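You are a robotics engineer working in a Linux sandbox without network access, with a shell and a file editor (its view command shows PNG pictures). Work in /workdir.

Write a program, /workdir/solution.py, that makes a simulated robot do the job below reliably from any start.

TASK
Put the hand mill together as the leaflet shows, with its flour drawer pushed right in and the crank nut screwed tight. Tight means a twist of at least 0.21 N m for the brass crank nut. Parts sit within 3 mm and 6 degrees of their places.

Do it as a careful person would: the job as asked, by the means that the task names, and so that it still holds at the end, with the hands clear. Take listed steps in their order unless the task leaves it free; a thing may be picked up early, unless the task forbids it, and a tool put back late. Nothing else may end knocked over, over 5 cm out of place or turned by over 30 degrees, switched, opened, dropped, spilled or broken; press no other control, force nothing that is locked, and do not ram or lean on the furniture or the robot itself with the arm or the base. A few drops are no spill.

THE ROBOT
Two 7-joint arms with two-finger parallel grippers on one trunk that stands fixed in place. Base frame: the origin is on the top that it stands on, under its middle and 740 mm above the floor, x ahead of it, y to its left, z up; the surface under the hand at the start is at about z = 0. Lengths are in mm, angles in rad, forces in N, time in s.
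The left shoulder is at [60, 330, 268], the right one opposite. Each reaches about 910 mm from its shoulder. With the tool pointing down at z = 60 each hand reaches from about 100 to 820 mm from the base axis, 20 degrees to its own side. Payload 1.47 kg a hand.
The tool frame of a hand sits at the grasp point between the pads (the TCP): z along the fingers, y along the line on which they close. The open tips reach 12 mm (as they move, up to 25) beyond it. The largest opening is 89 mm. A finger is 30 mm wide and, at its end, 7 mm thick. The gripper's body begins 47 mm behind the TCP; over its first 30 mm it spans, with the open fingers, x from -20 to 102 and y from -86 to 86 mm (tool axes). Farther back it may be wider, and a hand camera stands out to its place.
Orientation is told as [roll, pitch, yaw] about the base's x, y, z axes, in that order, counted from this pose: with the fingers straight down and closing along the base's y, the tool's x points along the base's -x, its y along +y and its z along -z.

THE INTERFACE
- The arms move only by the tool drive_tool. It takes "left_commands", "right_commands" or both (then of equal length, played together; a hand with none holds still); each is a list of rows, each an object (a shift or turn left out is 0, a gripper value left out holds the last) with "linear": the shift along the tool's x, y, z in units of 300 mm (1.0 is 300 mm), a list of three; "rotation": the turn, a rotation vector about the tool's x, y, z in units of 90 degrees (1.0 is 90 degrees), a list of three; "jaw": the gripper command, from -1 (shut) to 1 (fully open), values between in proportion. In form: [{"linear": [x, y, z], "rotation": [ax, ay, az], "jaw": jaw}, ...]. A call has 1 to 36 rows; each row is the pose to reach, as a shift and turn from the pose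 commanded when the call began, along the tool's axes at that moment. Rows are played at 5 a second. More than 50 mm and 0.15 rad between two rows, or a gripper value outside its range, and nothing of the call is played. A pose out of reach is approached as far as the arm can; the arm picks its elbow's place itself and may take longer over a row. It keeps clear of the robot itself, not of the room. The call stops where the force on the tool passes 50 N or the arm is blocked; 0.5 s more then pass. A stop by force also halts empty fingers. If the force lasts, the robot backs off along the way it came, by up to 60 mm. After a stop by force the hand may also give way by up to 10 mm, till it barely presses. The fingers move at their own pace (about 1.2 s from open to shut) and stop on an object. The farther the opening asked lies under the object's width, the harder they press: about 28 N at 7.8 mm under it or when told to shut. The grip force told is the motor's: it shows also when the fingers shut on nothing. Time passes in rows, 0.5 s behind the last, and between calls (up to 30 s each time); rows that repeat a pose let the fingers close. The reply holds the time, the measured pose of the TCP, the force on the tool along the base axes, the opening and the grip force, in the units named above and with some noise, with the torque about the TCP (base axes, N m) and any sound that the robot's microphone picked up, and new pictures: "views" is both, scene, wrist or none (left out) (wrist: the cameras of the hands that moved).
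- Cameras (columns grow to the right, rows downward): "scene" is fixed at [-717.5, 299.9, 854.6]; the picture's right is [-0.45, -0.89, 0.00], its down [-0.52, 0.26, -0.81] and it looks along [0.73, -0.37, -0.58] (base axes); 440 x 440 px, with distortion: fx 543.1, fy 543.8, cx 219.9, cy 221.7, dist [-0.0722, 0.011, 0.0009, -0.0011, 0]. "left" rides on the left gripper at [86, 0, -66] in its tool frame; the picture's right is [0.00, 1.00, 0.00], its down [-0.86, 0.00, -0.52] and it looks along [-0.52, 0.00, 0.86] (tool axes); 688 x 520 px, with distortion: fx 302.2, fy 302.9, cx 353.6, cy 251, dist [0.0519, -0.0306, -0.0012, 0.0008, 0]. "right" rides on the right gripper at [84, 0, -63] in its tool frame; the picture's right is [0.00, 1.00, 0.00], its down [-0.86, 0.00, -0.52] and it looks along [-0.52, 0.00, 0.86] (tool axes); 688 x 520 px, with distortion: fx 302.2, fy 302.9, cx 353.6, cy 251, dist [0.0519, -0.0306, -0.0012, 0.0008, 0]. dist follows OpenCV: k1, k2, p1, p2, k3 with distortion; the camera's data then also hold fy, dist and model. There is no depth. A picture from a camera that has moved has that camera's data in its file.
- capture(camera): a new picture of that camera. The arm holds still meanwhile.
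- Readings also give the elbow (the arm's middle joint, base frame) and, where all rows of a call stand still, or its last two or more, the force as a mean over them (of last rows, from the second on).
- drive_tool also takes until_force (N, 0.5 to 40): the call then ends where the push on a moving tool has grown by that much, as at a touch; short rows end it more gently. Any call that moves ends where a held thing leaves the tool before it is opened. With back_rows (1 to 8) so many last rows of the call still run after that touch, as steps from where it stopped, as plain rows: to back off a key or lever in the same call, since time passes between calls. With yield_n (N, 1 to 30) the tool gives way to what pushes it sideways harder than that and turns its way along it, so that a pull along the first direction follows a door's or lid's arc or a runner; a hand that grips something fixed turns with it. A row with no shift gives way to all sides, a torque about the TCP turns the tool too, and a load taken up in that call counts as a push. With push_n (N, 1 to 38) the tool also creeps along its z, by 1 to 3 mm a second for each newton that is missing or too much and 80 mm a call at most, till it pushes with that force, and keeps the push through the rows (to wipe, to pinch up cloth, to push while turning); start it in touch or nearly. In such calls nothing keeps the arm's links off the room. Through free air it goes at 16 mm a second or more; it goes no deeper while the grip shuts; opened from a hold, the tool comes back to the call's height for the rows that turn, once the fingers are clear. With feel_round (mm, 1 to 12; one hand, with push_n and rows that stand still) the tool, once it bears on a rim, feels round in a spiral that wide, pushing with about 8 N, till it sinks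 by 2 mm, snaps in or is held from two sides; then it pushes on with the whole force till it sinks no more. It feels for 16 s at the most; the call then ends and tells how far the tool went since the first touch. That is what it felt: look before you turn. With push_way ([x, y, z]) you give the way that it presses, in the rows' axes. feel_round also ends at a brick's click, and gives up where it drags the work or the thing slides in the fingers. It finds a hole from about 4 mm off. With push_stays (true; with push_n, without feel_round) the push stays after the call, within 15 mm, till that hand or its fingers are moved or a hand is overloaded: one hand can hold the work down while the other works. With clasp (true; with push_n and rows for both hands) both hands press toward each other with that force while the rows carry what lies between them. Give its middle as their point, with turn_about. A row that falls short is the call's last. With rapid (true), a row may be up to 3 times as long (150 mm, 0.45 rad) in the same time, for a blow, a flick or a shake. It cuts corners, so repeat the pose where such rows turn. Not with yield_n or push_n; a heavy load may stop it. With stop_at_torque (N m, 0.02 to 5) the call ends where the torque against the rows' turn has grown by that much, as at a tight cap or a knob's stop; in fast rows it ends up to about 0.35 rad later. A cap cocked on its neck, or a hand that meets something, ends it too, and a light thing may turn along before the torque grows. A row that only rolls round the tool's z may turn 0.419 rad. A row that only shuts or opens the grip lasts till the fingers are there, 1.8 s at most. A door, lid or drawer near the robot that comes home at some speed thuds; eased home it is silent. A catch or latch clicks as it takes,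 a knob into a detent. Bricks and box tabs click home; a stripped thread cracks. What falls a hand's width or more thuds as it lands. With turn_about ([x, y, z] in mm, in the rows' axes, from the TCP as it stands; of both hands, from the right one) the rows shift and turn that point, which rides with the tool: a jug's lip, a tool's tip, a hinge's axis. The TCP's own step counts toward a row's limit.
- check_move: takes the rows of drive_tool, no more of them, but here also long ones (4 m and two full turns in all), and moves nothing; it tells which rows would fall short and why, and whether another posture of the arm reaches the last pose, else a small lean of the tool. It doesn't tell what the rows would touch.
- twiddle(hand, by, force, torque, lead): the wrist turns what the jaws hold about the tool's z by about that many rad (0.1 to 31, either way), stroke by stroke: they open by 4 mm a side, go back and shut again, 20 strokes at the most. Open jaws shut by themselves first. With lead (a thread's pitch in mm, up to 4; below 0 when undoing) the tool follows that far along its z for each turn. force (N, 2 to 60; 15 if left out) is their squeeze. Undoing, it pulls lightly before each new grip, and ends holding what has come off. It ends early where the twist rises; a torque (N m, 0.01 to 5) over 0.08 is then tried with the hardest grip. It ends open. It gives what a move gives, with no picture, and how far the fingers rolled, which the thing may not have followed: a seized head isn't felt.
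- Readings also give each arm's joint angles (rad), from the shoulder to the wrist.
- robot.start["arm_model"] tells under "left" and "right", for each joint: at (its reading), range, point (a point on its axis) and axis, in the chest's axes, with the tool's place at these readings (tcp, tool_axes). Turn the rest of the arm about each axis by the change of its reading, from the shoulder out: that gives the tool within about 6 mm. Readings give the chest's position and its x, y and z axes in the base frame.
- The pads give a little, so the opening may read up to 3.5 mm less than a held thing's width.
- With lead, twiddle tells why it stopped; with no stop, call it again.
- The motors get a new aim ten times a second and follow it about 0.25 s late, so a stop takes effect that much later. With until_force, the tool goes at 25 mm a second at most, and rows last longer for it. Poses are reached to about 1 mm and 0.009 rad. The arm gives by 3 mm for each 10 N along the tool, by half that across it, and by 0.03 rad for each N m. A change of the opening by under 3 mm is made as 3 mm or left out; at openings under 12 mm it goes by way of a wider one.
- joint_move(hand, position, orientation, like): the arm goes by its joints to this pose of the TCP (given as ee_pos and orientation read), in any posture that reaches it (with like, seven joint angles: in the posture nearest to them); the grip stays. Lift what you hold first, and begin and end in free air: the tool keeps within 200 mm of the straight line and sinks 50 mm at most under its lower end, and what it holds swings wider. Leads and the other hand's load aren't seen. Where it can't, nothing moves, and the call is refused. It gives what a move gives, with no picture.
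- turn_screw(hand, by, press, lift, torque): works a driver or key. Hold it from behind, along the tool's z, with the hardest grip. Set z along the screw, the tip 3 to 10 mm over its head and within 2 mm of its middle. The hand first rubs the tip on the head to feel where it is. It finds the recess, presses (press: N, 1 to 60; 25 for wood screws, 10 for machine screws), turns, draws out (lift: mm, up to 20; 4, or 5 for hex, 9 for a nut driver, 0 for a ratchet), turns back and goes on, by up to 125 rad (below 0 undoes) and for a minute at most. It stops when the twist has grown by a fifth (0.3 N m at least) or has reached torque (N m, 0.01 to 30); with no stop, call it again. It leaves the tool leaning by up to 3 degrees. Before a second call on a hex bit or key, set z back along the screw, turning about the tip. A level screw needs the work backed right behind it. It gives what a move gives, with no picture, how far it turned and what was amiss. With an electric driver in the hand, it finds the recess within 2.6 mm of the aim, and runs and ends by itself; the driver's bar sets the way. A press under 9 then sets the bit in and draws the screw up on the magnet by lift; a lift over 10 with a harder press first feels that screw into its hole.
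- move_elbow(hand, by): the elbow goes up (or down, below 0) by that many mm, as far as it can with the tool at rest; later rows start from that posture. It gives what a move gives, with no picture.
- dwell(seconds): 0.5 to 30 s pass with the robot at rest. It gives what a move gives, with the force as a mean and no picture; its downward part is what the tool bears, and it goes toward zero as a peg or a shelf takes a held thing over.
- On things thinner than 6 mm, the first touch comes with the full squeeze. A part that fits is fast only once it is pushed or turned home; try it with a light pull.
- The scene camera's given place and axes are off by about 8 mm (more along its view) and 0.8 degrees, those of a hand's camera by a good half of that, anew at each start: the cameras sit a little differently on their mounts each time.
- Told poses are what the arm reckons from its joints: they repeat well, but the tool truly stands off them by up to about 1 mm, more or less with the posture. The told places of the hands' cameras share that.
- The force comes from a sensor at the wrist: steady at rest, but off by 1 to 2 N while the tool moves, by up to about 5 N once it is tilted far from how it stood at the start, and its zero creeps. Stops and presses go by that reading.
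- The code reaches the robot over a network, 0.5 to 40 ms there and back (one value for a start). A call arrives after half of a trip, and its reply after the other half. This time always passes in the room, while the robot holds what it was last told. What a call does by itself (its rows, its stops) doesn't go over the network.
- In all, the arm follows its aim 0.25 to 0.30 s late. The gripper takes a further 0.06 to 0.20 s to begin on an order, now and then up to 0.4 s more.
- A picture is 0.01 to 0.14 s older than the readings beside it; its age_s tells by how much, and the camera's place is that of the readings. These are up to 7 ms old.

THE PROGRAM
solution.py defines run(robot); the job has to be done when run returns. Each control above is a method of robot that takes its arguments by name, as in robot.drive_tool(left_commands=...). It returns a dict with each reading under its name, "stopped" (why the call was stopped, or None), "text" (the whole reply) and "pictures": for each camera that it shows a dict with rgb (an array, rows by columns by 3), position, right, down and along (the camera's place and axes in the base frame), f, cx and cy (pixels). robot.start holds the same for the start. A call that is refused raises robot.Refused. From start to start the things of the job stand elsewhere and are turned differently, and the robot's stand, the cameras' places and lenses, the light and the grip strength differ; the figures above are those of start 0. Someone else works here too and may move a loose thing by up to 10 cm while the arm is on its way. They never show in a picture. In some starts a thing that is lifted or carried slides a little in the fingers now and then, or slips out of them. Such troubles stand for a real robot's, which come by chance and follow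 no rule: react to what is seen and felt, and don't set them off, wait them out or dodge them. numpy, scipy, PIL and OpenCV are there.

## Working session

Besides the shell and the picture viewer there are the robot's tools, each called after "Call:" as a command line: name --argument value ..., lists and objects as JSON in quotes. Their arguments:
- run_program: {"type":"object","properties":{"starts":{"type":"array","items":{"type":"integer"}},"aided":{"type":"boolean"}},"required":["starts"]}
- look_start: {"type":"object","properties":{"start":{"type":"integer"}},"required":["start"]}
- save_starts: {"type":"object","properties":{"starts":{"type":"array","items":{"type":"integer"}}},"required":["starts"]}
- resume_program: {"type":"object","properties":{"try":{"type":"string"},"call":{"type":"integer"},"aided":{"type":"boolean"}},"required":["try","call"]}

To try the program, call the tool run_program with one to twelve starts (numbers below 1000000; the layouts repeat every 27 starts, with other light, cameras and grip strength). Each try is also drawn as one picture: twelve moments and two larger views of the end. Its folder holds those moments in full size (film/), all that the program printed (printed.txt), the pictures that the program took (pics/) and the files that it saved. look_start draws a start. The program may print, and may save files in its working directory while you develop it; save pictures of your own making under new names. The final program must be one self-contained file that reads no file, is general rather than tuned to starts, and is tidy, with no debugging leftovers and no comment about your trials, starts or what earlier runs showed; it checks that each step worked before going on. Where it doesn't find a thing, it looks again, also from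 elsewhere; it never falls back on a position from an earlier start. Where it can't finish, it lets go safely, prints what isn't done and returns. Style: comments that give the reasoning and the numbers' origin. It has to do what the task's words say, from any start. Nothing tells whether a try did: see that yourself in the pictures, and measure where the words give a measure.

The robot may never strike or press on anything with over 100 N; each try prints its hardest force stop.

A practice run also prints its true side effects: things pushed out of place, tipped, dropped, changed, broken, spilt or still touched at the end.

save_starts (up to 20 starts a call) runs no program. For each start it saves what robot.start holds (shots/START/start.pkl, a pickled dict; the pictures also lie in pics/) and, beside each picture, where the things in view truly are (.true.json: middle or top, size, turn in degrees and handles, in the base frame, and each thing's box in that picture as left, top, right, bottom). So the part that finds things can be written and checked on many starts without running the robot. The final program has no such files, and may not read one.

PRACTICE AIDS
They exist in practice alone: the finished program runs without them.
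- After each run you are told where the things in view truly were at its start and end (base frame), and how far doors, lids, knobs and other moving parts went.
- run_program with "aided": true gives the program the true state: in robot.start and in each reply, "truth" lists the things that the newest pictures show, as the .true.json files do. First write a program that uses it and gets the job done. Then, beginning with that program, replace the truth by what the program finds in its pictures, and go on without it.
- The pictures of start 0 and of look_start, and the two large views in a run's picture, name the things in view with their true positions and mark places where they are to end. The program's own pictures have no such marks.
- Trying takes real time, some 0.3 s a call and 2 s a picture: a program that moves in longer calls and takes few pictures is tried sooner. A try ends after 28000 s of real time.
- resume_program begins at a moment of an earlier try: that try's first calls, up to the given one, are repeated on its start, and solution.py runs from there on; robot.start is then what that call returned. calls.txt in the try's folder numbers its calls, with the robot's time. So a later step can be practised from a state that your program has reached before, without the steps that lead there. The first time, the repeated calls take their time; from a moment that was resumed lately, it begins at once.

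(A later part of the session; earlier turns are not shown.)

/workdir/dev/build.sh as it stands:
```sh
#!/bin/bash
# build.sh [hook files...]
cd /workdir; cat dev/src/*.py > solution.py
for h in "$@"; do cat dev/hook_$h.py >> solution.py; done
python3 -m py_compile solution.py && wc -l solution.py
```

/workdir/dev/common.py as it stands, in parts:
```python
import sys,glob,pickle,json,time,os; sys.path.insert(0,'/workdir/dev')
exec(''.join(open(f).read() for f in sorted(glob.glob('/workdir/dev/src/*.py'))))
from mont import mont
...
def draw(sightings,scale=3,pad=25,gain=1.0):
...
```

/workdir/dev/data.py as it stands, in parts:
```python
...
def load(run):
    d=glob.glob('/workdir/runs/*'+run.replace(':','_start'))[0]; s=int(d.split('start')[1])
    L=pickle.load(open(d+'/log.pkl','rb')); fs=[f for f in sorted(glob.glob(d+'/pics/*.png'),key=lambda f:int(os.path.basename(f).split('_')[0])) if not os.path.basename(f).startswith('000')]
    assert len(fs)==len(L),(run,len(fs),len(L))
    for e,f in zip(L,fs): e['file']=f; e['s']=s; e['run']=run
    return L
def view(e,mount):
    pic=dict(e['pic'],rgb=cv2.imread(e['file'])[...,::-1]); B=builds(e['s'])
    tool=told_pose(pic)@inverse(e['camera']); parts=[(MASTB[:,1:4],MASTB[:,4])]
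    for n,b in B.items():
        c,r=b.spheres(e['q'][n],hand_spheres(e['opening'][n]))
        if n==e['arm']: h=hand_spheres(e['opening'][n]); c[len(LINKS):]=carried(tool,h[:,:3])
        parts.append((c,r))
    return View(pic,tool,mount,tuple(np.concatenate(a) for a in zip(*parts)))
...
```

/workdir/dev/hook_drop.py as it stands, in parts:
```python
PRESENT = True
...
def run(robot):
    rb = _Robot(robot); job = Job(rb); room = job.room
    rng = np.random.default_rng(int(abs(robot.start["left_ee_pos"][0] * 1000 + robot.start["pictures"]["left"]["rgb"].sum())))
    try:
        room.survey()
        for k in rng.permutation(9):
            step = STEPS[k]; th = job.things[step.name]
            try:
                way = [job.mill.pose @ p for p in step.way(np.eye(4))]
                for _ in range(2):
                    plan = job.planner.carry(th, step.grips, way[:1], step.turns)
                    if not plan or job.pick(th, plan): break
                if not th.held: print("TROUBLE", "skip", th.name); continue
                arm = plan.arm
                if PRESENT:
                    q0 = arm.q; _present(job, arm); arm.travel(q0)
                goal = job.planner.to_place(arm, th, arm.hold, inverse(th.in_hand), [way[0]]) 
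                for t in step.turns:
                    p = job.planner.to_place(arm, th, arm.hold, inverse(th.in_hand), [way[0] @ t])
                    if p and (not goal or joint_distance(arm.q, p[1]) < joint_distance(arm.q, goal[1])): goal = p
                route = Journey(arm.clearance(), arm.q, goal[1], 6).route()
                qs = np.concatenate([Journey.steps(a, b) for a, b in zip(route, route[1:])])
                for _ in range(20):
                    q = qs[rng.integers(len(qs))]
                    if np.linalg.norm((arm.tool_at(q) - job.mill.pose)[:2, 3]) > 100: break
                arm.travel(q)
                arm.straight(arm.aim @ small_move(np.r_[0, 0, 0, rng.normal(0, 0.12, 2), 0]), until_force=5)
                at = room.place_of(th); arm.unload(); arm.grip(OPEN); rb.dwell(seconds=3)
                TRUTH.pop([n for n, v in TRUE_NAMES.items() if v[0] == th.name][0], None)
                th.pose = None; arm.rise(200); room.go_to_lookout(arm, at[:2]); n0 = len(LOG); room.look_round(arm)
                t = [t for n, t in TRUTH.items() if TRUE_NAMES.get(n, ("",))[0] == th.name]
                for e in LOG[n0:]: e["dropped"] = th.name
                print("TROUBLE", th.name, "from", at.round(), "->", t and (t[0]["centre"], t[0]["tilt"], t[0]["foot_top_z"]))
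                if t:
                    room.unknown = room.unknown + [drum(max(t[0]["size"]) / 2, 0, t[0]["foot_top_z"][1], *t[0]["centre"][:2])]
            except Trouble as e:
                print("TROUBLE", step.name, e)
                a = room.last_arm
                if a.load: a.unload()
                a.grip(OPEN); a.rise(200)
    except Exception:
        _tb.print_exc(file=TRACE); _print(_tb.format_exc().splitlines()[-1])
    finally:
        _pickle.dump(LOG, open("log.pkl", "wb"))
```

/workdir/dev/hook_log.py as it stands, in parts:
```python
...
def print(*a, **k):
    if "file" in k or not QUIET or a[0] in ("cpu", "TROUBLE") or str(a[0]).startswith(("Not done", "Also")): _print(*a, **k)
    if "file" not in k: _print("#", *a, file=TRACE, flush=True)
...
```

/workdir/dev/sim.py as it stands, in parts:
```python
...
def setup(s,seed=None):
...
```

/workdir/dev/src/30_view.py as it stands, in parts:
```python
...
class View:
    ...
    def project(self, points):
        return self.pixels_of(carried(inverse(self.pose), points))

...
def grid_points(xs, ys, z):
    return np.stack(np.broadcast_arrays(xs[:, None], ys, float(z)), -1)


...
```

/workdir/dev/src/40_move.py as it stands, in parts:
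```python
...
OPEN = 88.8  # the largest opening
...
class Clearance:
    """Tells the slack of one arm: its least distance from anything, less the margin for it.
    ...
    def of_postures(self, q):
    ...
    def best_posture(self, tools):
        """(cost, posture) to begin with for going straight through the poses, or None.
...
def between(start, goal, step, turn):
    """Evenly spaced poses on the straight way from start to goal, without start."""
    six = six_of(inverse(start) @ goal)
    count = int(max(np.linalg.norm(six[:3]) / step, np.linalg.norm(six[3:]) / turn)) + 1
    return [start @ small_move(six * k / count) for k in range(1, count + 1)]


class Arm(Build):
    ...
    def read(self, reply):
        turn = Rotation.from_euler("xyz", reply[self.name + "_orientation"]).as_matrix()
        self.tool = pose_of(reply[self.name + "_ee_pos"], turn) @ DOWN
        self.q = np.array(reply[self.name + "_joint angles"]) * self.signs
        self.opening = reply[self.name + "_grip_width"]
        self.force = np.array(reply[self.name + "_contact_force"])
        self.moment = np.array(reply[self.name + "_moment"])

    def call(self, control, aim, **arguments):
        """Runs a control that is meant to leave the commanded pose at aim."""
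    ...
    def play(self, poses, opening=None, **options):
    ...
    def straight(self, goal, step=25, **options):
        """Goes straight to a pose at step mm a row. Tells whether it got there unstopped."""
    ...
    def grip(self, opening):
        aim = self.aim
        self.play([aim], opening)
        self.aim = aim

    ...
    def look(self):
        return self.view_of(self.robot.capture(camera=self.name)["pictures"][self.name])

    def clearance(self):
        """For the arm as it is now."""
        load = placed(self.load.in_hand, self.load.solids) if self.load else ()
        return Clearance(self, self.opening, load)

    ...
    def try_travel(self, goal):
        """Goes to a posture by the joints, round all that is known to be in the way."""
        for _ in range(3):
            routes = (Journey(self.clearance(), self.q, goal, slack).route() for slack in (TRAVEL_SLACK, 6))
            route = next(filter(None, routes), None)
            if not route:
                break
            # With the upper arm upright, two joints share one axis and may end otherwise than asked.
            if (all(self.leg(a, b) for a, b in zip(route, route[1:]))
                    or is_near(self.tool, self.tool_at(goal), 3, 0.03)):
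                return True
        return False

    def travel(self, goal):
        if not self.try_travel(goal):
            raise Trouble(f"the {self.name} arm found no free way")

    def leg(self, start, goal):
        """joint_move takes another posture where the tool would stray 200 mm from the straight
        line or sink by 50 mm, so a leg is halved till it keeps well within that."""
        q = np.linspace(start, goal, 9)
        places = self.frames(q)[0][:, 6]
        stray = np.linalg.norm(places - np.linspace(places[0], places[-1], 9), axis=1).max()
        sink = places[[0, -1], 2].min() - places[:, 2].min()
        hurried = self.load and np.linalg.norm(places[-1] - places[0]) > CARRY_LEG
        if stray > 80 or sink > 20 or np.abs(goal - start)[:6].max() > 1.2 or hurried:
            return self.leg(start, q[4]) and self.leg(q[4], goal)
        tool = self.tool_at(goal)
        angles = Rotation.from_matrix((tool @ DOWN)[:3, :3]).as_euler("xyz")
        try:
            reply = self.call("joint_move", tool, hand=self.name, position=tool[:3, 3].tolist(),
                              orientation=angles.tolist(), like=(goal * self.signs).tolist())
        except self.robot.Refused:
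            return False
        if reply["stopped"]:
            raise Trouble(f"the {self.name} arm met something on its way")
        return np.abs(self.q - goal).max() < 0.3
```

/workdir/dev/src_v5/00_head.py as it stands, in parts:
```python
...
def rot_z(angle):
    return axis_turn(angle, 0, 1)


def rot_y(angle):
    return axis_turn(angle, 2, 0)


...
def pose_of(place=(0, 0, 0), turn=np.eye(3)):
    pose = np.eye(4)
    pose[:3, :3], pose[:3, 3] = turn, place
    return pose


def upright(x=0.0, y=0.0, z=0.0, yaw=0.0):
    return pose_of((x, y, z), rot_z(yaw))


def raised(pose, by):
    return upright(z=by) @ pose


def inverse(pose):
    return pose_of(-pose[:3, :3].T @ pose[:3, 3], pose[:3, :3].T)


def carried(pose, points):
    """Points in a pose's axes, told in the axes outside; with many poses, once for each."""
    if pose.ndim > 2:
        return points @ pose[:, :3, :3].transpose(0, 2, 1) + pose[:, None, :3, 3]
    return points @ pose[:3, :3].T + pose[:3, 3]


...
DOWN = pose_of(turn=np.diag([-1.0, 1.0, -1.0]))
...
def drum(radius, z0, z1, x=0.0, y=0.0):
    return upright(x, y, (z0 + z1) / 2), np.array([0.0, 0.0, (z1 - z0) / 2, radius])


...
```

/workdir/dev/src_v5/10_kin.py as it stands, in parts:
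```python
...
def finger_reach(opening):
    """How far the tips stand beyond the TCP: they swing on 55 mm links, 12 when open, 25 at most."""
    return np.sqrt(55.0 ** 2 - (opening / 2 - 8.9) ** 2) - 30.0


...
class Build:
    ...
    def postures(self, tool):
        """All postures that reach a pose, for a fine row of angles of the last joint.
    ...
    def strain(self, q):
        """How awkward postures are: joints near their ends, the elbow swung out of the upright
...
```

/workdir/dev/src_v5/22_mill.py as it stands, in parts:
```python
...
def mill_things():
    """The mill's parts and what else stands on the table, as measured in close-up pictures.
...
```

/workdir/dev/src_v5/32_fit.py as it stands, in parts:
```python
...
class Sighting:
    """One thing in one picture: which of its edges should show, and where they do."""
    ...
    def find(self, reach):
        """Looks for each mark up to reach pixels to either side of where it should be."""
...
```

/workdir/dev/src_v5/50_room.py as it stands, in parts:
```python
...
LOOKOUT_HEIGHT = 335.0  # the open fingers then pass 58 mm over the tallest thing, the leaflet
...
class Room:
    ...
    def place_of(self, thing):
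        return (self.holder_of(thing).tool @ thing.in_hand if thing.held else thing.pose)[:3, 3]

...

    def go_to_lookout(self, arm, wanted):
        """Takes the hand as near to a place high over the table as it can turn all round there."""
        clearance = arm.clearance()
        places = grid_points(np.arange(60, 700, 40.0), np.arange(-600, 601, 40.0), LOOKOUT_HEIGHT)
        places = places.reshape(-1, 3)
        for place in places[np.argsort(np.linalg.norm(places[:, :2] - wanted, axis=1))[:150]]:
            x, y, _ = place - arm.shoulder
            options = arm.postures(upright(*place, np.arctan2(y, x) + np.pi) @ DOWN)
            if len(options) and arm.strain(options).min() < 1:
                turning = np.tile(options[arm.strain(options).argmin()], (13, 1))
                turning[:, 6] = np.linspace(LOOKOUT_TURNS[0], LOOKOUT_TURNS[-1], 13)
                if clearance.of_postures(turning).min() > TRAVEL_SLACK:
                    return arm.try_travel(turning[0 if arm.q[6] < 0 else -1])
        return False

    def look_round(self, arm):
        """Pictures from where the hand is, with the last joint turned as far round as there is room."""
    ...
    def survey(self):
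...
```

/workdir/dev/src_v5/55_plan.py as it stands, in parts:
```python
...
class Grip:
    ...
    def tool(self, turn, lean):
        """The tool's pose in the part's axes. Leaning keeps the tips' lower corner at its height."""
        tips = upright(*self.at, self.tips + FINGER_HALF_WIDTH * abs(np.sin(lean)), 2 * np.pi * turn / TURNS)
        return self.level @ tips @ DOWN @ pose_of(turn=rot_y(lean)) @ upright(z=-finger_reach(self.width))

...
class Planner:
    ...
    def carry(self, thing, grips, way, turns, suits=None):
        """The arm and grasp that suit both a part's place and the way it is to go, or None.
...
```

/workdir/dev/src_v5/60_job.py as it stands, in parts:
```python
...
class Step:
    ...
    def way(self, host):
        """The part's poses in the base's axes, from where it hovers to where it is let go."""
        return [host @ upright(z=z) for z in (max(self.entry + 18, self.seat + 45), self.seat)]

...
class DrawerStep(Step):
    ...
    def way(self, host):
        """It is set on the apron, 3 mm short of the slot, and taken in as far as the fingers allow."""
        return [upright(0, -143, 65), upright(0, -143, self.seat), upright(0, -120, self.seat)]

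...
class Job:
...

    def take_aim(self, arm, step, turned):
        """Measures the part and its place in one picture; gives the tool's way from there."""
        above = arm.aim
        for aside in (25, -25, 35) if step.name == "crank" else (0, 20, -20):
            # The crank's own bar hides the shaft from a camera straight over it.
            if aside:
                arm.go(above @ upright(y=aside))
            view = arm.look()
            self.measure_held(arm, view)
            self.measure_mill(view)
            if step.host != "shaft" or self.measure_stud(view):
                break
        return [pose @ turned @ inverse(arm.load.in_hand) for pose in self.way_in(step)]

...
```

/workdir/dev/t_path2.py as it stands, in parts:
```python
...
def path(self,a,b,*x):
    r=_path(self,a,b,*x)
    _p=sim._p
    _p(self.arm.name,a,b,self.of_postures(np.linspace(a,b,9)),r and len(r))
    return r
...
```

Call:
run_program --starts '[3]' --aided true

```text
start 3: the program crashed; ended at 65 s after 31 calls; force stops 0; side effects: none; picture: runs/026_start3/film.png
truly, at the start (base frame, mm): hand mill base middle [447.0, -132.0, 49.0], turned -135.0 degrees; flour drawer middle [137.0, -83.0, 20.0], turned -50.0 degrees; grey bed stone middle [424.0, -434.0, 12.0], turned 27.0 degrees; beige runner stone middle [332.0, -374.0, 20.0], turned 31.0 degrees; stone casing middle [336.0, 171.0, 33.0], turned 153.0 degrees; mill cover middle [234.0, -252.0, 14.0], turned -101.0 degrees; blue hopper middle [387.0, -268.0, 30.0], turned -129.0 degrees; drive shaft middle [590.0, -253.0, 80.0], turned -67.0 degrees; mill crank middle [241.0, 88.0, 23.0], turned 138.0 degrees; brass crank nut middle [571.0, -422.0, 9.0], turned 105.0 degrees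; mill leaflet middle [617.0, 18.0, 133.0], turned -38.0 degrees; shaft holder middle [590.0, -253.0, 20.0], turned -67.0 degrees
truly, at the end (base frame, mm): hand mill base middle [447.0, -132.0, 49.0], turned -135.0 degrees; flour drawer middle [137.0, -83.0, 20.0], turned -50.0 degrees; grey bed stone middle [424.0, -434.0, 12.0], turned 27.0 degrees; beige runner stone middle [332.0, -374.0, 20.0], turned 31.0 degrees; stone casing middle [336.0, 171.0, 33.0], turned 153.0 degrees; mill cover middle [234.0, -252.0, 14.0], turned -101.0 degrees; blue hopper middle [387.0, -268.0, 30.0], turned -129.0 degrees; drive shaft middle [590.0, -253.0, 80.0], turned -67.0 degrees; mill crank middle [241.0, 88.0, 23.0], turned 138.0 degrees; brass crank nut middle [571.0, -422.0, 9.0], turned 105.0 degrees; mill leaflet middle [617.0, 18.0, 133.0], turned -38.0 degrees
A (np.float64(0.6619993166207867), array([ 1.65735318, -1.08925152, -0.97138796,  2.56427115,  1.02014552,
        0.40044555, -1.87077713]))
solution.py:1209: UserWarning: Gimbal lock detected. Setting third angle to zero since it is not possible to uniquely determine all angles.
  return self.leg(start, q[4]) and self.leg(q[4], goal)
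B None
Traceback (most recent call last):
  File "solution.py", line 2328, in run
    pl = B.clearance().best_posture([tB @ upright(z=-110)]); print("B", pl); B.travel(pl[1])
                                                                                      ~~^^^
TypeError: 'NoneType' object is not subscriptable
```

```bash
cd /workdir; cat > dev/t_meet.py <<'E'
import sim; from sim import *
job,rb,TP=setup(int(sys.argv[1])); job.room.survey(); room=job.room; A,B=room.arms
for a in room.arms: a.travel(a.home)
rng=np.random.default_rng(0)
for name,g,h in [('opposite',pose_of((0,0,-25)),pose_of((0,0,25))@DOWN@upright(yaw=np.pi/2)),('square',pose_of((0,0,0),rot_y(np.pi/2))@upright(z=-25),pose_of((0,0,50))@DOWN@upright(yaw=np.pi/2))]:
    t=time.time(); opts=[]; n=0
    for R in Rotation.random(3000,random_state=1).as_matrix():
        pose=pose_of(rng.uniform([200,-200,150],[520,200,480]),R)
        tools=[pose@g,pose@h]
        if max(x[2,2] for x in tools)>0.4 or tools[0][1,2]<tools[1][1,2]: continue
        n+=1; c=0
        for a,x in zip((A,B),tools):
            c+=a.strain(a.postures(x@upright(z=-30))).min(initial=99)
            if c>8: break
        if c<8: opts.append((c,pose))
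    print(name,n,len(opts),time.time()-t)
    cl=[job.planner.clearance(a,44) for a in (A,B)]
    for c,pose in sorted(opts,key=first)[:12]:
        pl=[k.best_posture([pose@x,pose@x@upright(z=-70)]) for k,x in zip(cl,(g,h))]
        print(round(c,1),pose[:3,3].round(),(pose@g)[:3,2],(pose@h)[:3,2],[p and round(p[0],1) for p in pl])
    print(time.time()-t)
E
cd dev; python3 t_meet.py 3
```

```text
opposite 579 482 0.42533302307128906
0.4 [272. -22. 417.] [-0.87  0.3   0.39] [ 0.87 -0.3  -0.39] [np.float64(0.5), np.float64(0.4)]
0.4 [254. -70. 259.] [-0.99  0.14 -0.05] [ 0.99 -0.14  0.05] [np.float64(0.3), None]
0.4 [279.  62. 426.] [ 0.88  0.33 -0.33] [-0.88 -0.33  0.33] [np.float64(0.4), None]
0.4 [249. 187. 327.] [ 1.    0.01 -0.07] [-1.   -0.01  0.07] [None, None]
0.4 [259. -40. 454.] [ 0.96  0.16 -0.24] [-0.96 -0.16  0.24] [np.float64(0.4), np.float64(0.5)]
0.5 [231. 149. 467.] [ 0.93  0.35 -0.13] [-0.93 -0.35  0.13] [None, None]
0.5 [275. 104. 456.] [-0.85  0.39  0.37] [ 0.85 -0.39 -0.37] [np.float64(0.6), np.float64(0.4)]
0.5 [ 279. -138.  259.] [-0.91  0.33  0.26] [ 0.91 -0.33 -0.26] [None, None]
0.5 [ 270. -187.  373.] [-0.93  0.19  0.3 ] [ 0.93 -0.19 -0.3 ] [np.float64(0.3), None]
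0.5 [204. -29. 445.] [1.   0.02 0.08] [-1.   -0.02 -0.08] [None, np.float64(0.4)]
0.5 [ 231. -151.  160.] [-0.92  0.16  0.36] [ 0.92 -0.16 -0.36] [None, None]
0.5 [212. 105. 278.] [ 0.93  0.23 -0.3 ] [-0.93 -0.23  0.3 ] [None, None]
0.5932130813598633
square 696 491 0.4872262477874756
0.1 [ 215. -110.  349.] [-0.86 -0.21 -0.47] [ 0.51 -0.54 -0.67] [np.float64(0.3), None]
0.1 [375. -22. 161.] [-0.93  0.22 -0.28] [ 0.31  0.09 -0.95] [np.float64(0.4), np.float64(0.2)]
0.1 [ 241. -138.  289.] [-0.88  0.47  0.01] [ 0.16  0.31 -0.94] [np.float64(0.3), None]
0.1 [295. -75. 367.] [-0.88  0.16 -0.46] [ 0.43 -0.19 -0.89] [np.float64(0.3), np.float64(0.2)]
0.1 [ 428. -196.  337.] [-0.71  0.37 -0.6 ] [ 0.57 -0.19 -0.8 ] [np.float64(0.7), np.float64(0.4)]
0.1 [ 248. -119.  270.] [-0.73  0.57 -0.39] [ 0.2  -0.37 -0.91] [np.float64(0.6), None]
0.1 [ 214. -118.  231.] [-0.66  0.63 -0.42] [ 0.36 -0.23 -0.91] [np.float64(0.3), None]
0.1 [ 209. -102.  373.] [-0.9  -0.44  0.05] [ 0.33 -0.74 -0.59] [np.float64(0.4), np.float64(0.2)]
0.1 [ 216. -115.  250.] [-0.65  0.63 -0.43] [ 0.07 -0.51 -0.86] [np.float64(0.3), np.float64(0.2)]
0.1 [272. 126. 255.] [-0.81  0.2  -0.55] [ 0.55 -0.1  -0.83] [np.float64(0.3), np.float64(0.4)]
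0.2 [269. -10. 310.] [-0.69  0.51 -0.51] [ 0.34 -0.39 -0.85] [np.float64(0.4), np.float64(0.2)]
0.2 [377.  -8. 361.] [-0.43  0.37 -0.82] [ 0.62 -0.55 -0.57] [np.float64(0.3), np.float64(0.3)]
0.5928714275360107
```

```bash
cd /workdir; cat > dev/hook_meet.py <<'E'


def run(robot):
    job = Job(robot); room = job.room; room.survey(); [a.travel(a.home) for a in room.arms]
    A, B = room.arms; rng = np.random.default_rng(0)
    for k, (g, wA, h, wB) in enumerate([(np.eye(4), 17, DOWN @ upright(yaw=np.pi / 2), 44), (np.eye(4), 17, DOWN, 44), (pose_of((0, 0, -20), rot_y(np.pi / 2)) @ upright(z=10), 17, DOWN @ upright(yaw=np.pi / 2), 40)]):
        g = g @ upright(z=-finger_reach(wA)); h = h @ upright(z=-finger_reach(wB))
        A.grip(wA); B.grip(wB); opts = []
        for R in Rotation.random(1500, random_state=1).as_matrix():
            pose = pose_of(rng.uniform([250, -150, 300], [520, 150, 450]), R); tools = [pose @ g, pose @ h]
            if max(x[2, 2] for x in tools) > 0.4 or tools[0][1, 2] < tools[1][1, 2]: continue
            opts.append((sum(a.strain(a.postures(x)).min(initial=99) for a, x in zip((A, B), tools)), pose))
        B.travel(B.home)
        for c, pose in sorted(opts, key=first):
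            pa = job.planner.clearance(A, 44).best_posture([pose @ g]); pb = job.planner.clearance(B, 44).best_posture([pose @ h @ upright(z=-70), pose @ h])
            if pa and pb and Clearance(B, wB, other_q=pa[1]).of_postures(pb[1][None])[0] > 5: break
        A.travel(pa[1]); B.travel(pb[1]); tB = A.tool @ inverse(g) @ h
        r = B.play(between(B.aim, tB @ upright(z=4), 3, 0.1), until_force=4)
        print(k, (inverse(tB) @ B.tool)[:3, 3].round(1), [v for kk, v in r.items() if "out of reach" in kk], r["stopped"])
        B.look()
        B.straight(tB @ upright(z=-70))
E
dev/build.sh meet
```

```text
2333 solution.py
```

Call:
run_program --starts '[3]' --aided true

```text
start 3: the program ran to its end; ended at 128 s after 69 calls; force stops 0; side effects: none; picture: runs/027_start3/film.png
truly, at the start (base frame, mm): hand mill base middle [447.0, -132.0, 49.0], turned -135.0 degrees; flour drawer middle [137.0, -83.0, 20.0], turned -50.0 degrees; grey bed stone middle [424.0, -434.0, 12.0], turned 27.0 degrees; beige runner stone middle [332.0, -374.0, 20.0], turned 31.0 degrees; stone casing middle [336.0, 171.0, 33.0], turned 153.0 degrees; mill cover middle [234.0, -252.0, 14.0], turned -101.0 degrees; blue hopper middle [387.0, -268.0, 30.0], turned -129.0 degrees; drive shaft middle [590.0, -253.0, 80.0], turned -67.0 degrees; mill crank middle [241.0, 88.0, 23.0], turned 138.0 degrees; brass crank nut middle [571.0, -422.0, 9.0], turned 105.0 degrees; mill leaflet middle [617.0, 18.0, 133.0], turned -38.0 degrees; shaft holder middle [590.0, -253.0, 20.0], turned -67.0 degrees
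truly, at the end (base frame, mm): hand mill base middle [447.0, -132.0, 49.0], turned -135.0 degrees; flour drawer middle [137.0, -83.0, 20.0], turned -50.0 degrees; grey bed stone middle [424.0, -434.0, 12.0], turned 27.0 degrees; beige runner stone middle [332.0, -374.0, 20.0], turned 31.0 degrees; stone casing middle [336.0, 171.0, 33.0], turned 153.0 degrees; mill cover middle [234.0, -252.0, 14.0], turned -101.0 degrees; blue hopper middle [387.0, -268.0, 30.0], turned -129.0 degrees; drive shaft middle [590.0, -253.0, 80.0], turned -67.0 degrees; mill crank middle [241.0, 88.0, 23.0], turned 138.0 degrees; brass crank nut middle [571.0, -422.0, 9.0], turned 105.0 degrees; mill leaflet middle [617.0, 18.0, 133.0], turned -38.0 degrees
0 [0.1 0.1 4.4] [] None
1 [ 0.6 -0.1  4. ] [] None
2 [0.2 0.  4. ] [] None
```

```bash
cd /workdir; cat > dev/ed.py <<'E'
def sub(f,a,b,n=1):
    f=f if '/' in f else '/workdir/dev/src/'+f+'.py'
    s=open(f).read(); assert s.count(a)>=1,(f,a); assert n!=1 or s.count(a)==1,(f,a,s.count(a)); open(f,'w').write(s.replace(a,b))
def cut(f,a,b,new):
    """replace from a up to (not including) b"""
    f=f if '/' in f else '/workdir/dev/src/'+f+'.py'
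    s=open(f).read(); assert s.count(a)==1,(f,a,s.count(a)); i=s.index(a); j=s.index(b,i+1) if b else len(s); open(f,'w').write(s[:i]+new+s[j:])
E
cd dev; python3 - <<'E'
from ed import *
cut('50_room','    def go_to_lookout(self, arm, wanted):','            x, y, _ = place - arm.shoulder','''    def go_to_lookout(self, arm, wanted, height=LOOKOUT_HEIGHT):
        """Takes the hand as near to a place over the table as it can turn all round there."""
        clearance = arm.clearance()
        places = np.concatenate([grid_points(np.arange(60, 700, 40.0), np.arange(-600, 601, 40.0), z).reshape(-1, 3)
                                 for z in np.arange(height, max(height + 60, LOOKOUT_HEIGHT + 30), 60)])
        for place in places[np.argsort(np.linalg.norm(places - [*wanted, height], axis=1))[:600]]:
''')
cut('40_move','''        angles = Rotation.from_matrix((tool @ DOWN)''','''        try:
            reply = self.call("joint_move"''','''        turn = (tool @ DOWN)[:3, :3]
        yaw = np.arctan2(turn[1, 0], turn[0, 0])
        rest = rot_z(-yaw) @ turn
        angles = np.array([np.arctan2(-rest[1, 2], rest[1, 1]), np.arctan2(-rest[2, 0], rest[0, 0]), yaw])
''')
s=open('hook_drop.py').read()
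a=s.index('                if PRESENT:'); b=s.index('                at = room.place_of(th)')
s=s[:a]+'''                mid = np.array([0, 0, th.height / 2]); cl = arm.clearance(); here = room.place_of(th)
                for _ in range(400):
                    P = np.r_[here[:2] + rng.normal(0, 90, 2), rng.uniform(70, 160)]
                    if not 200 < P[0] < 560 or abs(P[1]) > 400: continue
                    R = rot_z(rng.uniform(0, 7)) @ rot_y(rng.uniform(1.0, 2.0)) @ rot_z(rng.uniform(0, 7)) @ DOWN[:3, :3]
                    p = cl.best_posture([pose_of(P - R @ carried(th.in_hand, mid), R)])
                    if p and p[0] < 3 and arm.try_travel(p[1]): break
'''+s[b:]
s=s.replace('''                for e in LOG[n0:]: e["dropped"] = th.name
''','''                for e in LOG[n0:]: e["dropped"] = th.name
                if t:
                    room.unknown = room.unknown + [drum(max(t[0]["size"]) / 2, 0, t[0]["foot_top_z"][1], *t[0]["centre"][:2])]
                    n0 = len(LOG); room.go_to_lookout(arm, t[0]["centre"][:2], t[0]["centre"][2] + 140); room.look_round(arm)
                    for e in LOG[n0:]: e["close"] = th.name
                    t = [t for n, t in TRUTH.items() if TRUE_NAMES.get(n, ("",))[0] == th.name]
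''')
a=s.index('''                if t:
                    room.unknown''',s.index('"from", at.round()')); b=s.index('            except Trouble as e:')
s=s[:a]+s[b:]
s=s.replace('arm.grip(OPEN); rb.dwell','arm.grip(OPEN); arm.straight(arm.aim @ upright(z=-60)); rb.dwell').replace("job.planner.carry(th, step.grips, way[:1], step.turns)","job.planner.carry(th, step.grips, [raised(th.pose, 100)], step.turns)").replace('range(2):','range(3):')
open('hook_drop.py','w').write(s)
E
cd ..; dev/build.sh log drop
```

```text
2495 solution.py
```

Call:
run_program --starts '[1,4,8,11]' --aided true

```text
start 1: the program ran to its end; ended at 517 s after 315 calls; force stops 0; side effects: quern nut on the floor; picture: runs/028_start1/film.png
truly, at the start (base frame, mm): hand mill base middle [430.0, 124.0, 49.0], turned 52.0 degrees; flour drawer middle [301.0, 328.0, 20.0], turned -159.0 degrees; grey bed stone middle [357.0, -47.0, 12.0], turned -70.0 degrees; stone casing middle [598.0, 230.0, 33.0], turned 165.0 degrees; mill cover middle [478.0, 356.0, 14.0], turned -85.0 degrees; blue hopper middle [198.0, 106.0, 30.0], turned 66.0 degrees; drive shaft middle [134.0, -204.0, 80.0], turned -138.0 degrees; mill crank middle [599.0, 434.0, 23.0], turned -64.0 degrees; brass crank nut middle [251.0, -110.0, 9.0], turned 88.0 degrees; mill leaflet middle [570.0, -88.0, 133.0], turned -133.0 degrees
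truly, at the end (base frame, mm): hand mill base middle [430.0, 124.0, 49.0], turned 52.0 degrees; flour drawer middle [412.0, 333.0, 20.0], turned -110.0 degrees; grey bed stone middle [303.0, 78.0, 12.0], turned -38.0 degrees; beige runner stone middle [352.0, 212.0, 23.0], turned -177.0 degrees; stone casing middle [579.0, 358.0, 33.0], turned -161.0 degrees; mill cover middle [337.0, 412.0, 14.0], turned -149.0 degrees; blue hopper middle [221.0, 160.0, 30.0], turned 56.0 degrees; drive shaft middle [134.0, -204.0, 80.0], turned -138.0 degrees; mill crank middle [605.0, 435.0, 23.0], turned -56.0 degrees; shaft holder middle [134.0, -204.0, 20.0], turned -138.0 degrees
TROUBLE nut from [236. -24. 144.] -> ([-972.0, -133.0, -725.0], 90, [-740.0, -711.0])
TROUBLE cover from [377. 402. 111.] -> ([337.0, 412.0, 14.0], 0, [0.0, 27.0])
TROUBLE hopper the hopper is not where it was
TROUBLE casing from [566. 334.  67.] -> ([579.0, 358.0, 33.0], 0, [0.0, 66.0])
TROUBLE bed stone from [310.  89.  98.] -> ([303.0, 78.0, 12.0], 0, [0.0, 24.0])
TROUBLE drawer from [384. 336. 109.] -> ([412.0, 333.0, 20.0], 0, [0.0, 40.0])
TROUBLE runner stone from [262. 204. 119.] -> ([352.0, 212.0, 23.0], 134, [-14.0, 60.0])
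TROUBLE crank the crank is not where it was
TROUBLE shaft the shaft is not in its holder

start 4: the program ran to its end; ended at 481 s after 301 calls; force stops 0; side effects: quern runner on the floor; picture: runs/028_start4/film.png
truly, at the start (base frame, mm): hand mill base middle [403.0, -144.0, 49.0], turned -40.0 degrees; flour drawer middle [220.0, -302.0, 20.0], turned 167.0 degrees; grey bed stone middle [596.0, -458.0, 12.0], turned -130.0 degrees; beige runner stone middle [479.0, -392.0, 20.0], turned -79.0 degrees; stone casing middle [350.0, 31.0, 33.0], turned 81.0 degrees; mill cover middle [239.0, -45.0, 14.0], turned -76.0 degrees; blue hopper middle [621.0, -251.0, 30.0], turned -75.0 degrees; drive shaft middle [723.0, -341.0, 80.0], turned -24.0 degrees; mill crank middle [315.0, 258.0, 23.0], turned 99.0 degrees; brass crank nut middle [428.0, -303.0, 9.0], turned -16.0 degrees; mill leaflet middle [613.0, 49.0, 133.0], turned -48.0 degrees
truly, at the end (base frame, mm): hand mill base middle [403.0, -144.0, 49.0], turned -40.0 degrees; flour drawer middle [305.0, -463.0, 20.0], turned 42.0 degrees; grey bed stone middle [483.0, -280.0, 12.0], turned -93.0 degrees; stone casing middle [313.0, 8.0, 42.0], turned -93.0 degrees; mill cover middle [245.0, -45.0, 14.0], turned -71.0 degrees; blue hopper middle [592.0, -186.0, 30.0], turned -74.0 degrees; drive shaft middle [561.0, -53.0, 7.0], turned -136.0 degrees; mill crank middle [220.0, -8.0, 9.0], turned -112.0 degrees; brass crank nut middle [430.0, -272.0, 9.0], turned 60.0 degrees; mill leaflet middle [613.0, 49.0, 133.0], turned -48.0 degrees; shaft holder middle [724.0, -341.0, 20.0], turned -24.0 degrees
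TROUBLE hopper the hopper is not where it was
TROUBLE bed stone from [ 471. -379.   89.] -> ([483.0, -280.0, 12.0], 180, [0.0, 24.0])
TROUBLE casing from [341. 214. 138.] -> ([325.0, 193.0, 36.0], 5, [-1.0, 73.0])
TROUBLE runner stone from [ 429. -343.  136.] -> ([979.0, -643.0, -711.0], 90, [-751.0, -670.0])
TROUBLE crank from [268.  43.  90.] -> ([220.0, -8.0, 9.0], 167, [-31.0, 50.0])
TROUBLE nut the nut is not where it was
TROUBLE drawer from [ 294. -399.  156.] -> ([305.0, -463.0, 20.0], 0, [0.0, 40.0])
TROUBLE skip cover
TROUBLE shaft from [ 601. -141.   72.] -> ([561.0, -53.0, 7.0], 90, [-2.0, 17.0])

start 8: the program ran to its end; ended at 570 s after 344 calls; force stops 0; side effects: quern bed on the floor; quern runner on the floor; picture: runs/028_start8/film.png
truly, at the start (base frame, mm): hand mill base middle [471.0, -181.0, 49.0], turned 109.0 degrees; flour drawer middle [163.0, -241.0, 20.0], turned -172.0 degrees; grey bed stone middle [431.0, -416.0, 12.0], turned -93.0 degrees; beige runner stone middle [556.0, -528.0, 20.0], turned -143.0 degrees; stone casing middle [451.0, 192.0, 33.0], turned -14.0 degrees; mill cover middle [228.0, -51.0, 14.0], turned 173.0 degrees; blue hopper middle [306.0, -374.0, 30.0], turned 64.0 degrees; drive shaft middle [648.0, -367.0, 80.0], turned -5.0 degrees; mill crank middle [195.0, 165.0, 23.0], turned -57.0 degrees; brass crank nut middle [529.0, -351.0, 9.0], turned -105.0 degrees; shaft holder middle [648.0, -367.0, 20.0], turned -5.0 degrees
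truly, at the end (base frame, mm): hand mill base middle [471.0, -181.0, 49.0], turned 109.0 degrees; flour drawer middle [136.0, -95.0, 30.0], turned 43.0 degrees; grey bed stone middle [-3189.0, -698.0, -728.0], turned 52.0 degrees; beige runner stone middle [635.0, -1304.0, -717.0], turned 60.0 degrees; stone casing middle [466.0, 5.0, 42.0], turned -34.0 degrees; mill cover middle [164.0, -10.0, 14.0], turned 116.0 degrees; blue hopper middle [281.0, -308.0, 30.0], turned 127.0 degrees; drive shaft middle [455.0, -277.0, 7.0], turned 110.0 degrees; mill crank middle [118.0, 119.0, 23.0], turned 29.0 degrees; brass crank nut middle [559.0, -361.0, 9.0], turned -142.0 degrees
TROUBLE shaft from [ 343. -400.  126.] -> ([455.0, -281.0, 7.0], 90, [-3.0, 17.0])
TROUBLE nut from [ 549. -307.  116.] -> ([559.0, -361.0, 9.0], 180, [0.0, 17.0])
TROUBLE drawer from [219. -86. 105.] -> ([136.0, -95.0, 30.0], 90, [-3.0, 63.0])
TROUBLE runner stone from [ 477. -338.  141.] -> ([635.0, -1304.0, -717.0], 134, [-754.0, -680.0])
TROUBLE hopper from [ 261. -320.  154.] -> ([281.0, -308.0, 30.0], 0, [0.0, 60.0])
TROUBLE bed stone from [ 481. -372.  147.] -> ([-3189.0, -698.0, -728.0], 0, [-740.0, -716.0])
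TROUBLE casing from [478. 203. 140.] -> ([466.0, 5.0, 42.0], 90, [-16.0, 99.0])
TROUBLE cover from [224. -12.  81.] -> ([164.0, -10.0, 14.0], 0, [0.0, 27.0])
TROUBLE crank from [226. 238. 147.] -> ([118.0, 119.0, 23.0], 0, [0.0, 46.0])

start 11: the program ran to its end; ended at 524 s after 330 calls; force stops 0; side effects: none; picture: runs/028_start11/film.png
truly, at the start (base frame, mm): hand mill base middle [298.0, -51.0, 49.0], turned -138.0 degrees; flour drawer middle [195.0, -173.0, 20.0], turned -30.0 degrees; grey bed stone middle [359.0, -246.0, 12.0], turned 132.0 degrees; beige runner stone middle [486.0, -147.0, 20.0], turned 14.0 degrees; stone casing middle [232.0, -336.0, 33.0], turned -28.0 degrees; mill cover middle [99.0, 207.0, 14.0], turned -138.0 degrees; blue hopper middle [397.0, -566.0, 30.0], turned -132.0 degrees; drive shaft middle [575.0, -390.0, 80.0], turned -33.0 degrees; mill crank middle [176.0, 112.0, 23.0], turned 30.0 degrees; brass crank nut middle [435.0, -286.0, 9.0], turned -29.0 degrees; mill leaflet middle [536.0, 42.0, 133.0], turned -45.0 degrees; shaft holder middle [575.0, -390.0, 20.0], turned -33.0 degrees
truly, at the end (base frame, mm): hand mill base middle [298.0, -51.0, 49.0], turned -138.0 degrees; flour drawer middle [166.0, -127.0, 20.0], turned 78.0 degrees; grey bed stone middle [566.0, -170.0, 12.0], turned 1.0 degrees; beige runner stone middle [172.0, -262.0, 29.0], turned 28.0 degrees; stone casing middle [402.0, -149.0, 42.0], turned -134.0 degrees; mill cover middle [279.0, 175.0, 14.0], turned 50.0 degrees; blue hopper middle [300.0, -359.0, 31.0], turned 100.0 degrees; drive shaft middle [525.0, -286.0, 7.0], turned 174.0 degrees; mill crank middle [176.0, 112.0, 23.0], turned 30.0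 degrees; brass crank nut middle [361.0, -344.0, 9.0], turned -153.0 degrees; mill leaflet middle [537.0, 42.0, 133.0], turned -45.0 degrees; shaft holder middle [575.0, -390.0, 20.0], turned -33.0 degrees
TROUBLE casing from [ 193. -209.  153.] -> ([410.0, -142.0, 42.0], 90, [-12.0, 96.0])
TROUBLE shaft from [ 563. -169.   60.] -> ([525.0, -286.0, 7.0], 90, [-3.0, 17.0])
TROUBLE hopper from [ 236. -341.  113.] -> ([302.0, -357.0, 31.0], 59, [-21.0, 84.0])
TROUBLE runner stone from [ 257. -208.  128.] -> ([172.0, -262.0, 29.0], 90, [-10.0, 68.0])
TROUBLE nut from [ 424. -334.   91.] -> ([361.0, -344.0, 9.0], 0, [0.0, 17.0])
TROUBLE cover the left arm could not follow its way
TROUBLE skip crank
TROUBLE drawer the left arm could not follow its way
TROUBLE bed stone from [ 563. -374.  157.] -> ([566.0, -170.0, 12.0], 0, [0.0, 24.0])
```

```bash
cd /workdir; grep -B5 -E "not in its holder" runs/028_start1/trace.txt | cut -c1-200;  grep -B4 -E "could not follow" runs/028_start11/trace.txt | cut -c1-330; grep "m measure_loose shaft" runs/0{19,20,21,22,24,28}*/trace.txt | awk '{print $5}' | sort | uniq -c | tr '\n' ' '; cd dev; python3 - <<'E'
from data import *
L=load('028:1'); e=[e for e in L if e['where']=='pick'][-1]; v=view(e,e['mount']); T=mill_things()
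for n in('holder','shaft'): T[n].pose=e['poses'][n]
s=[Sighting(v,T['holder']),Sighting(v,T['shaft'])]
for x in s: x.find(3)
cv2.imwrite('v.png',draw(s,scale=3,pad=40))
E
```

```text
310 t=510.1 r leg<leg<<genexpr><try_travel 0  aim [ 172.1 -354.8  226.5] off [-0.1 -0.3 -0.4] [-0.  3. -3.] F [-1.3 -2.7  0. ] M [ 0.37 -0.15 -0.15] w 33.9  
311 t=511.5 r leg<leg<<genexpr><try_travel 0  aim [ 182.1 -275.8  210.4] off [ 0.1  0.1 -0. ] [-3. -0.  2.] F [ 0.  -1.7 -0.1] M [ 0.24  0.03 -0.08] w 33.9  
312 t=513.0 r leg<leg<<genexpr><try_travel 0  aim [ 137.7 -200.1  195.5] off [-0.1  0.1  0.1] [-4.  1. -1.] F [0.2 0.  0.4] M [ 0.01  0.03 -0.01] w 33.9  
#   m measure_standing holder 1.0 [-0.2  0.7 -0.5] [ 0. -0.  0.]
#   m measure_loose shaft 0.0 [0. 0. 0.] [0. 0. 0.]
# TROUBLE shaft the shaft is not in its holder
263 t=423.2 l leg<leg<<genexpr><try_travel 0  aim [183.7 160.  188.8] off [ 0.2 -0.   0.6] [-3.  4.  3.] F [-0.5  0.   0.8] M [ 0.09  0.3  -0.03] w 52.9  
264 t=424.2 l leg<leg<<genexpr><try_travel 0  aim [177.3 180.  139.8] off [-0.1 -0.3  0.6] [-2. -2. -2.] F [-0.2 -0.1  0.9] M [ 0.06  0.29 -0.01] w 52.9  
265 t=425.6 l play<grip 1  aim [177.3 180.  139.8] off [-0.4  0.2  0.2] [-1. -2. -2.] F [-0.4 -0.1  1.2] M [ 0.06  0.26 -0.01] w 88.8  
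266 t=426.6 l play<straight 3  aim [119.  184.7 126.6] off [-0.4  0.6 31.9] [-1. -2. -1.] F [-0.3 -0.1  1.1] M [0.07 0.26 0.  ] w 88.8  {'left hand out of reach, approached as far as the arm can': "row 2 (row 2: the arm would meet the robot's body; short by 11.0 mm and 0.0 rad)"}
# TROUBLE cover the left arm could not follow its way
--
289 t=459.7 l leg<leg<leg<<genexpr> 0  aim [ 259.6 -109.1  244.4] off [-0.4  0.5 -0.5] [ 3.  2. -0.] F [-0.4 -0.6 -0.4] M [ 0.03  0.06 -0.16] w 55.9  
290 t=461.3 l leg<<genexpr><try_travel 0  aim [ 260.8 -129.   162.3] off [-0.2  0.1 -0.5] [-3. -2. -2.] F [-0.4 -0.7 -0.9] M [ 0.01  0.21 -0.21] w 55.9  
291 t=462.7 l play<grip 1  aim [ 260.8 -129.   162.3] off [-0.2 -0.1 -0.5] [-5. -1. -2.] F [-0.5 -0.5 -0.3] M [ 0.01  0.19 -0.19] w 88.8  {'heard': 'thud'}
292 t=463.6 l play<straight 3  aim [ 319.1 -142.   168.3] off [ 0.  -0.9 43.8] [-4.  3. -3.] F [-0.4 -0.2 -0.3] M [ 0.    0.2  -0.16] w 88.8  {'left hand out of reach, approached as far as the arm can': 'row 1 (row 1: the arm is stretched; short by 4.0 mm and 0.0 rad)'}
# TROUBLE drawer the left arm could not follow its way
      1 0.0      10 1.0 
```

View /workdir/dev/v.png

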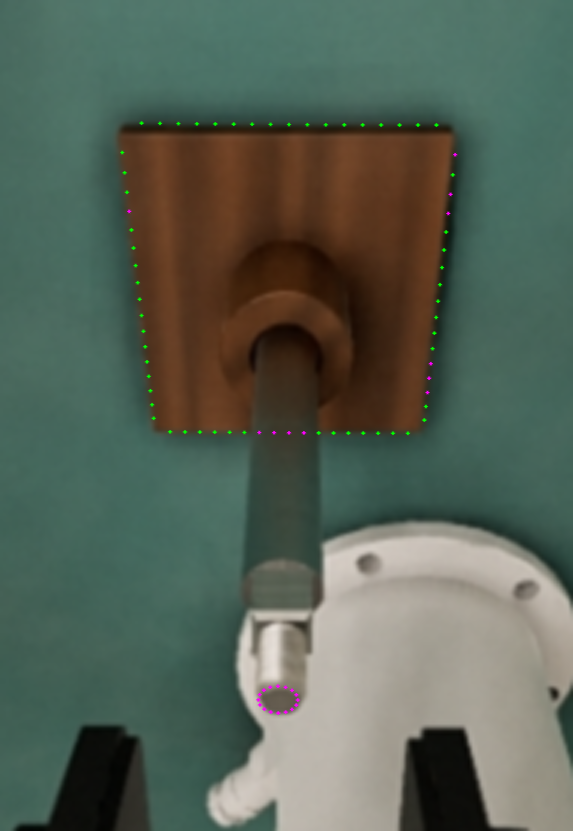

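```bash
cd /workdir; for k in "measure_stud shaft" "measure_held shaft"; do echo $k; grep -h "m $k" runs/0{18,19,20,21,22}*/trace.txt | awk '{printf "%.1f\n",$5}' | sort | uniq -c | tr '\n' ' '; echo; done; cd dev; cat > t_stud.py <<'E'
from data import *
ims=[]
for d in sorted(glob.glob('/workdir/runs/0[12][9012]_*')):
    run=os.path.basename(d).replace('_start',':')
    if int(run[:3])<19 or not os.path.exists(d+'/log.pkl'): continue
    try: L=load(run)
    except AssertionError: continue
    for want in ('shaft','crank','nut'):
      for e in L:
        if e['where']=='take_aim' and e['load'][0]==want:
            v=view(e,e['mount'])
            c=carried(v.tool@e['load'][1],np.array([0,0,138.])) if want=='shaft' else carried(e['poses']['base'],np.array([0,0,247.]))
            dd=np.linalg.norm(v.pose[:3,3]-c); p=v.project(c[None])[0].astype(int); r=int(302*18/dd)
            im=cv2.copyMakeBorder(cv2.imread(e['file']),200,200,200,200,0)[p[1]-r+200:p[1]+r+200,p[0]-r+200:p[0]+r+200]
            last=cv2.resize(im,(110,110),interpolation=cv2.INTER_CUBIC)
            if want!='crank': break
      else:
        pass
      ims.append(last)
ims=ims[:54]
while len(ims)%9: ims.append(ims[0]*0)
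cv2.imwrite('/workdir/dev/v.png',np.vstack([np.hstack(ims[i:i+9]) for i in range(0,len(ims),9)]))
E
python3 t_stud.py
```

```text
measure_stud shaft
      2 0.0       1 0.8       2 0.9       7 1.0 
measure_held shaft
      2 0.0       3 0.5       2 0.6       2 0.8       1 0.9       7 1.0 Traceback (most recent call last):
  File "/workdir/dev/t_stud.py", line 19, in <module>
    ims.append(last)
               ^^^^
NameError: name 'last' is not defined. Did you mean: 'list'?
```

View /workdir/dev/v.png

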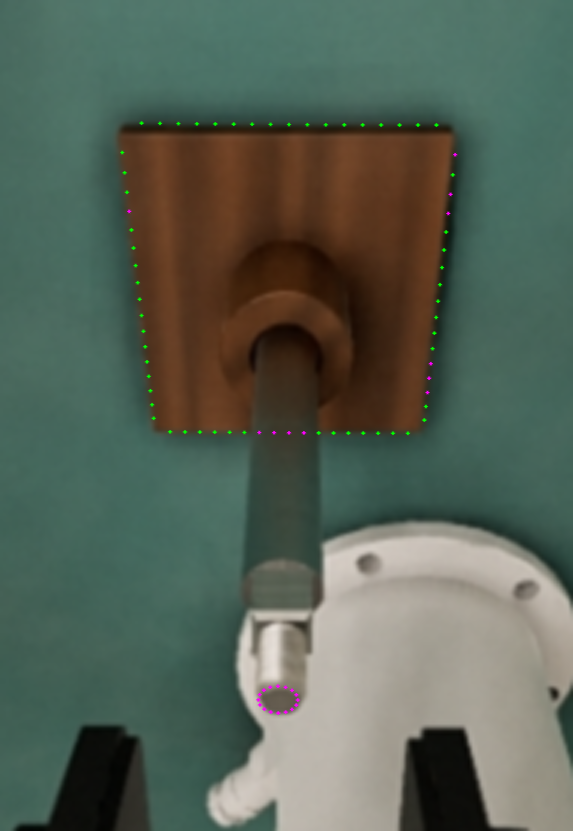

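```bash
cd /workdir/dev; python3 - <<'E'
s=open('t_stud.py').read()
s=s.replace("      for e in L:\n","      last=np.zeros((110,110,3),np.uint8)\n      for e in L:\n").replace("      else:\n        pass\n","").replace("    for want in","    if not any(e['load'] and e['load'][0]=='nut' for e in L): continue\n    for want in").replace("[0,0,138.]","[0,0,138.]")
open('t_stud.py','w').write(s)
E
python3 t_stud.py
```

```text
(no output)
```

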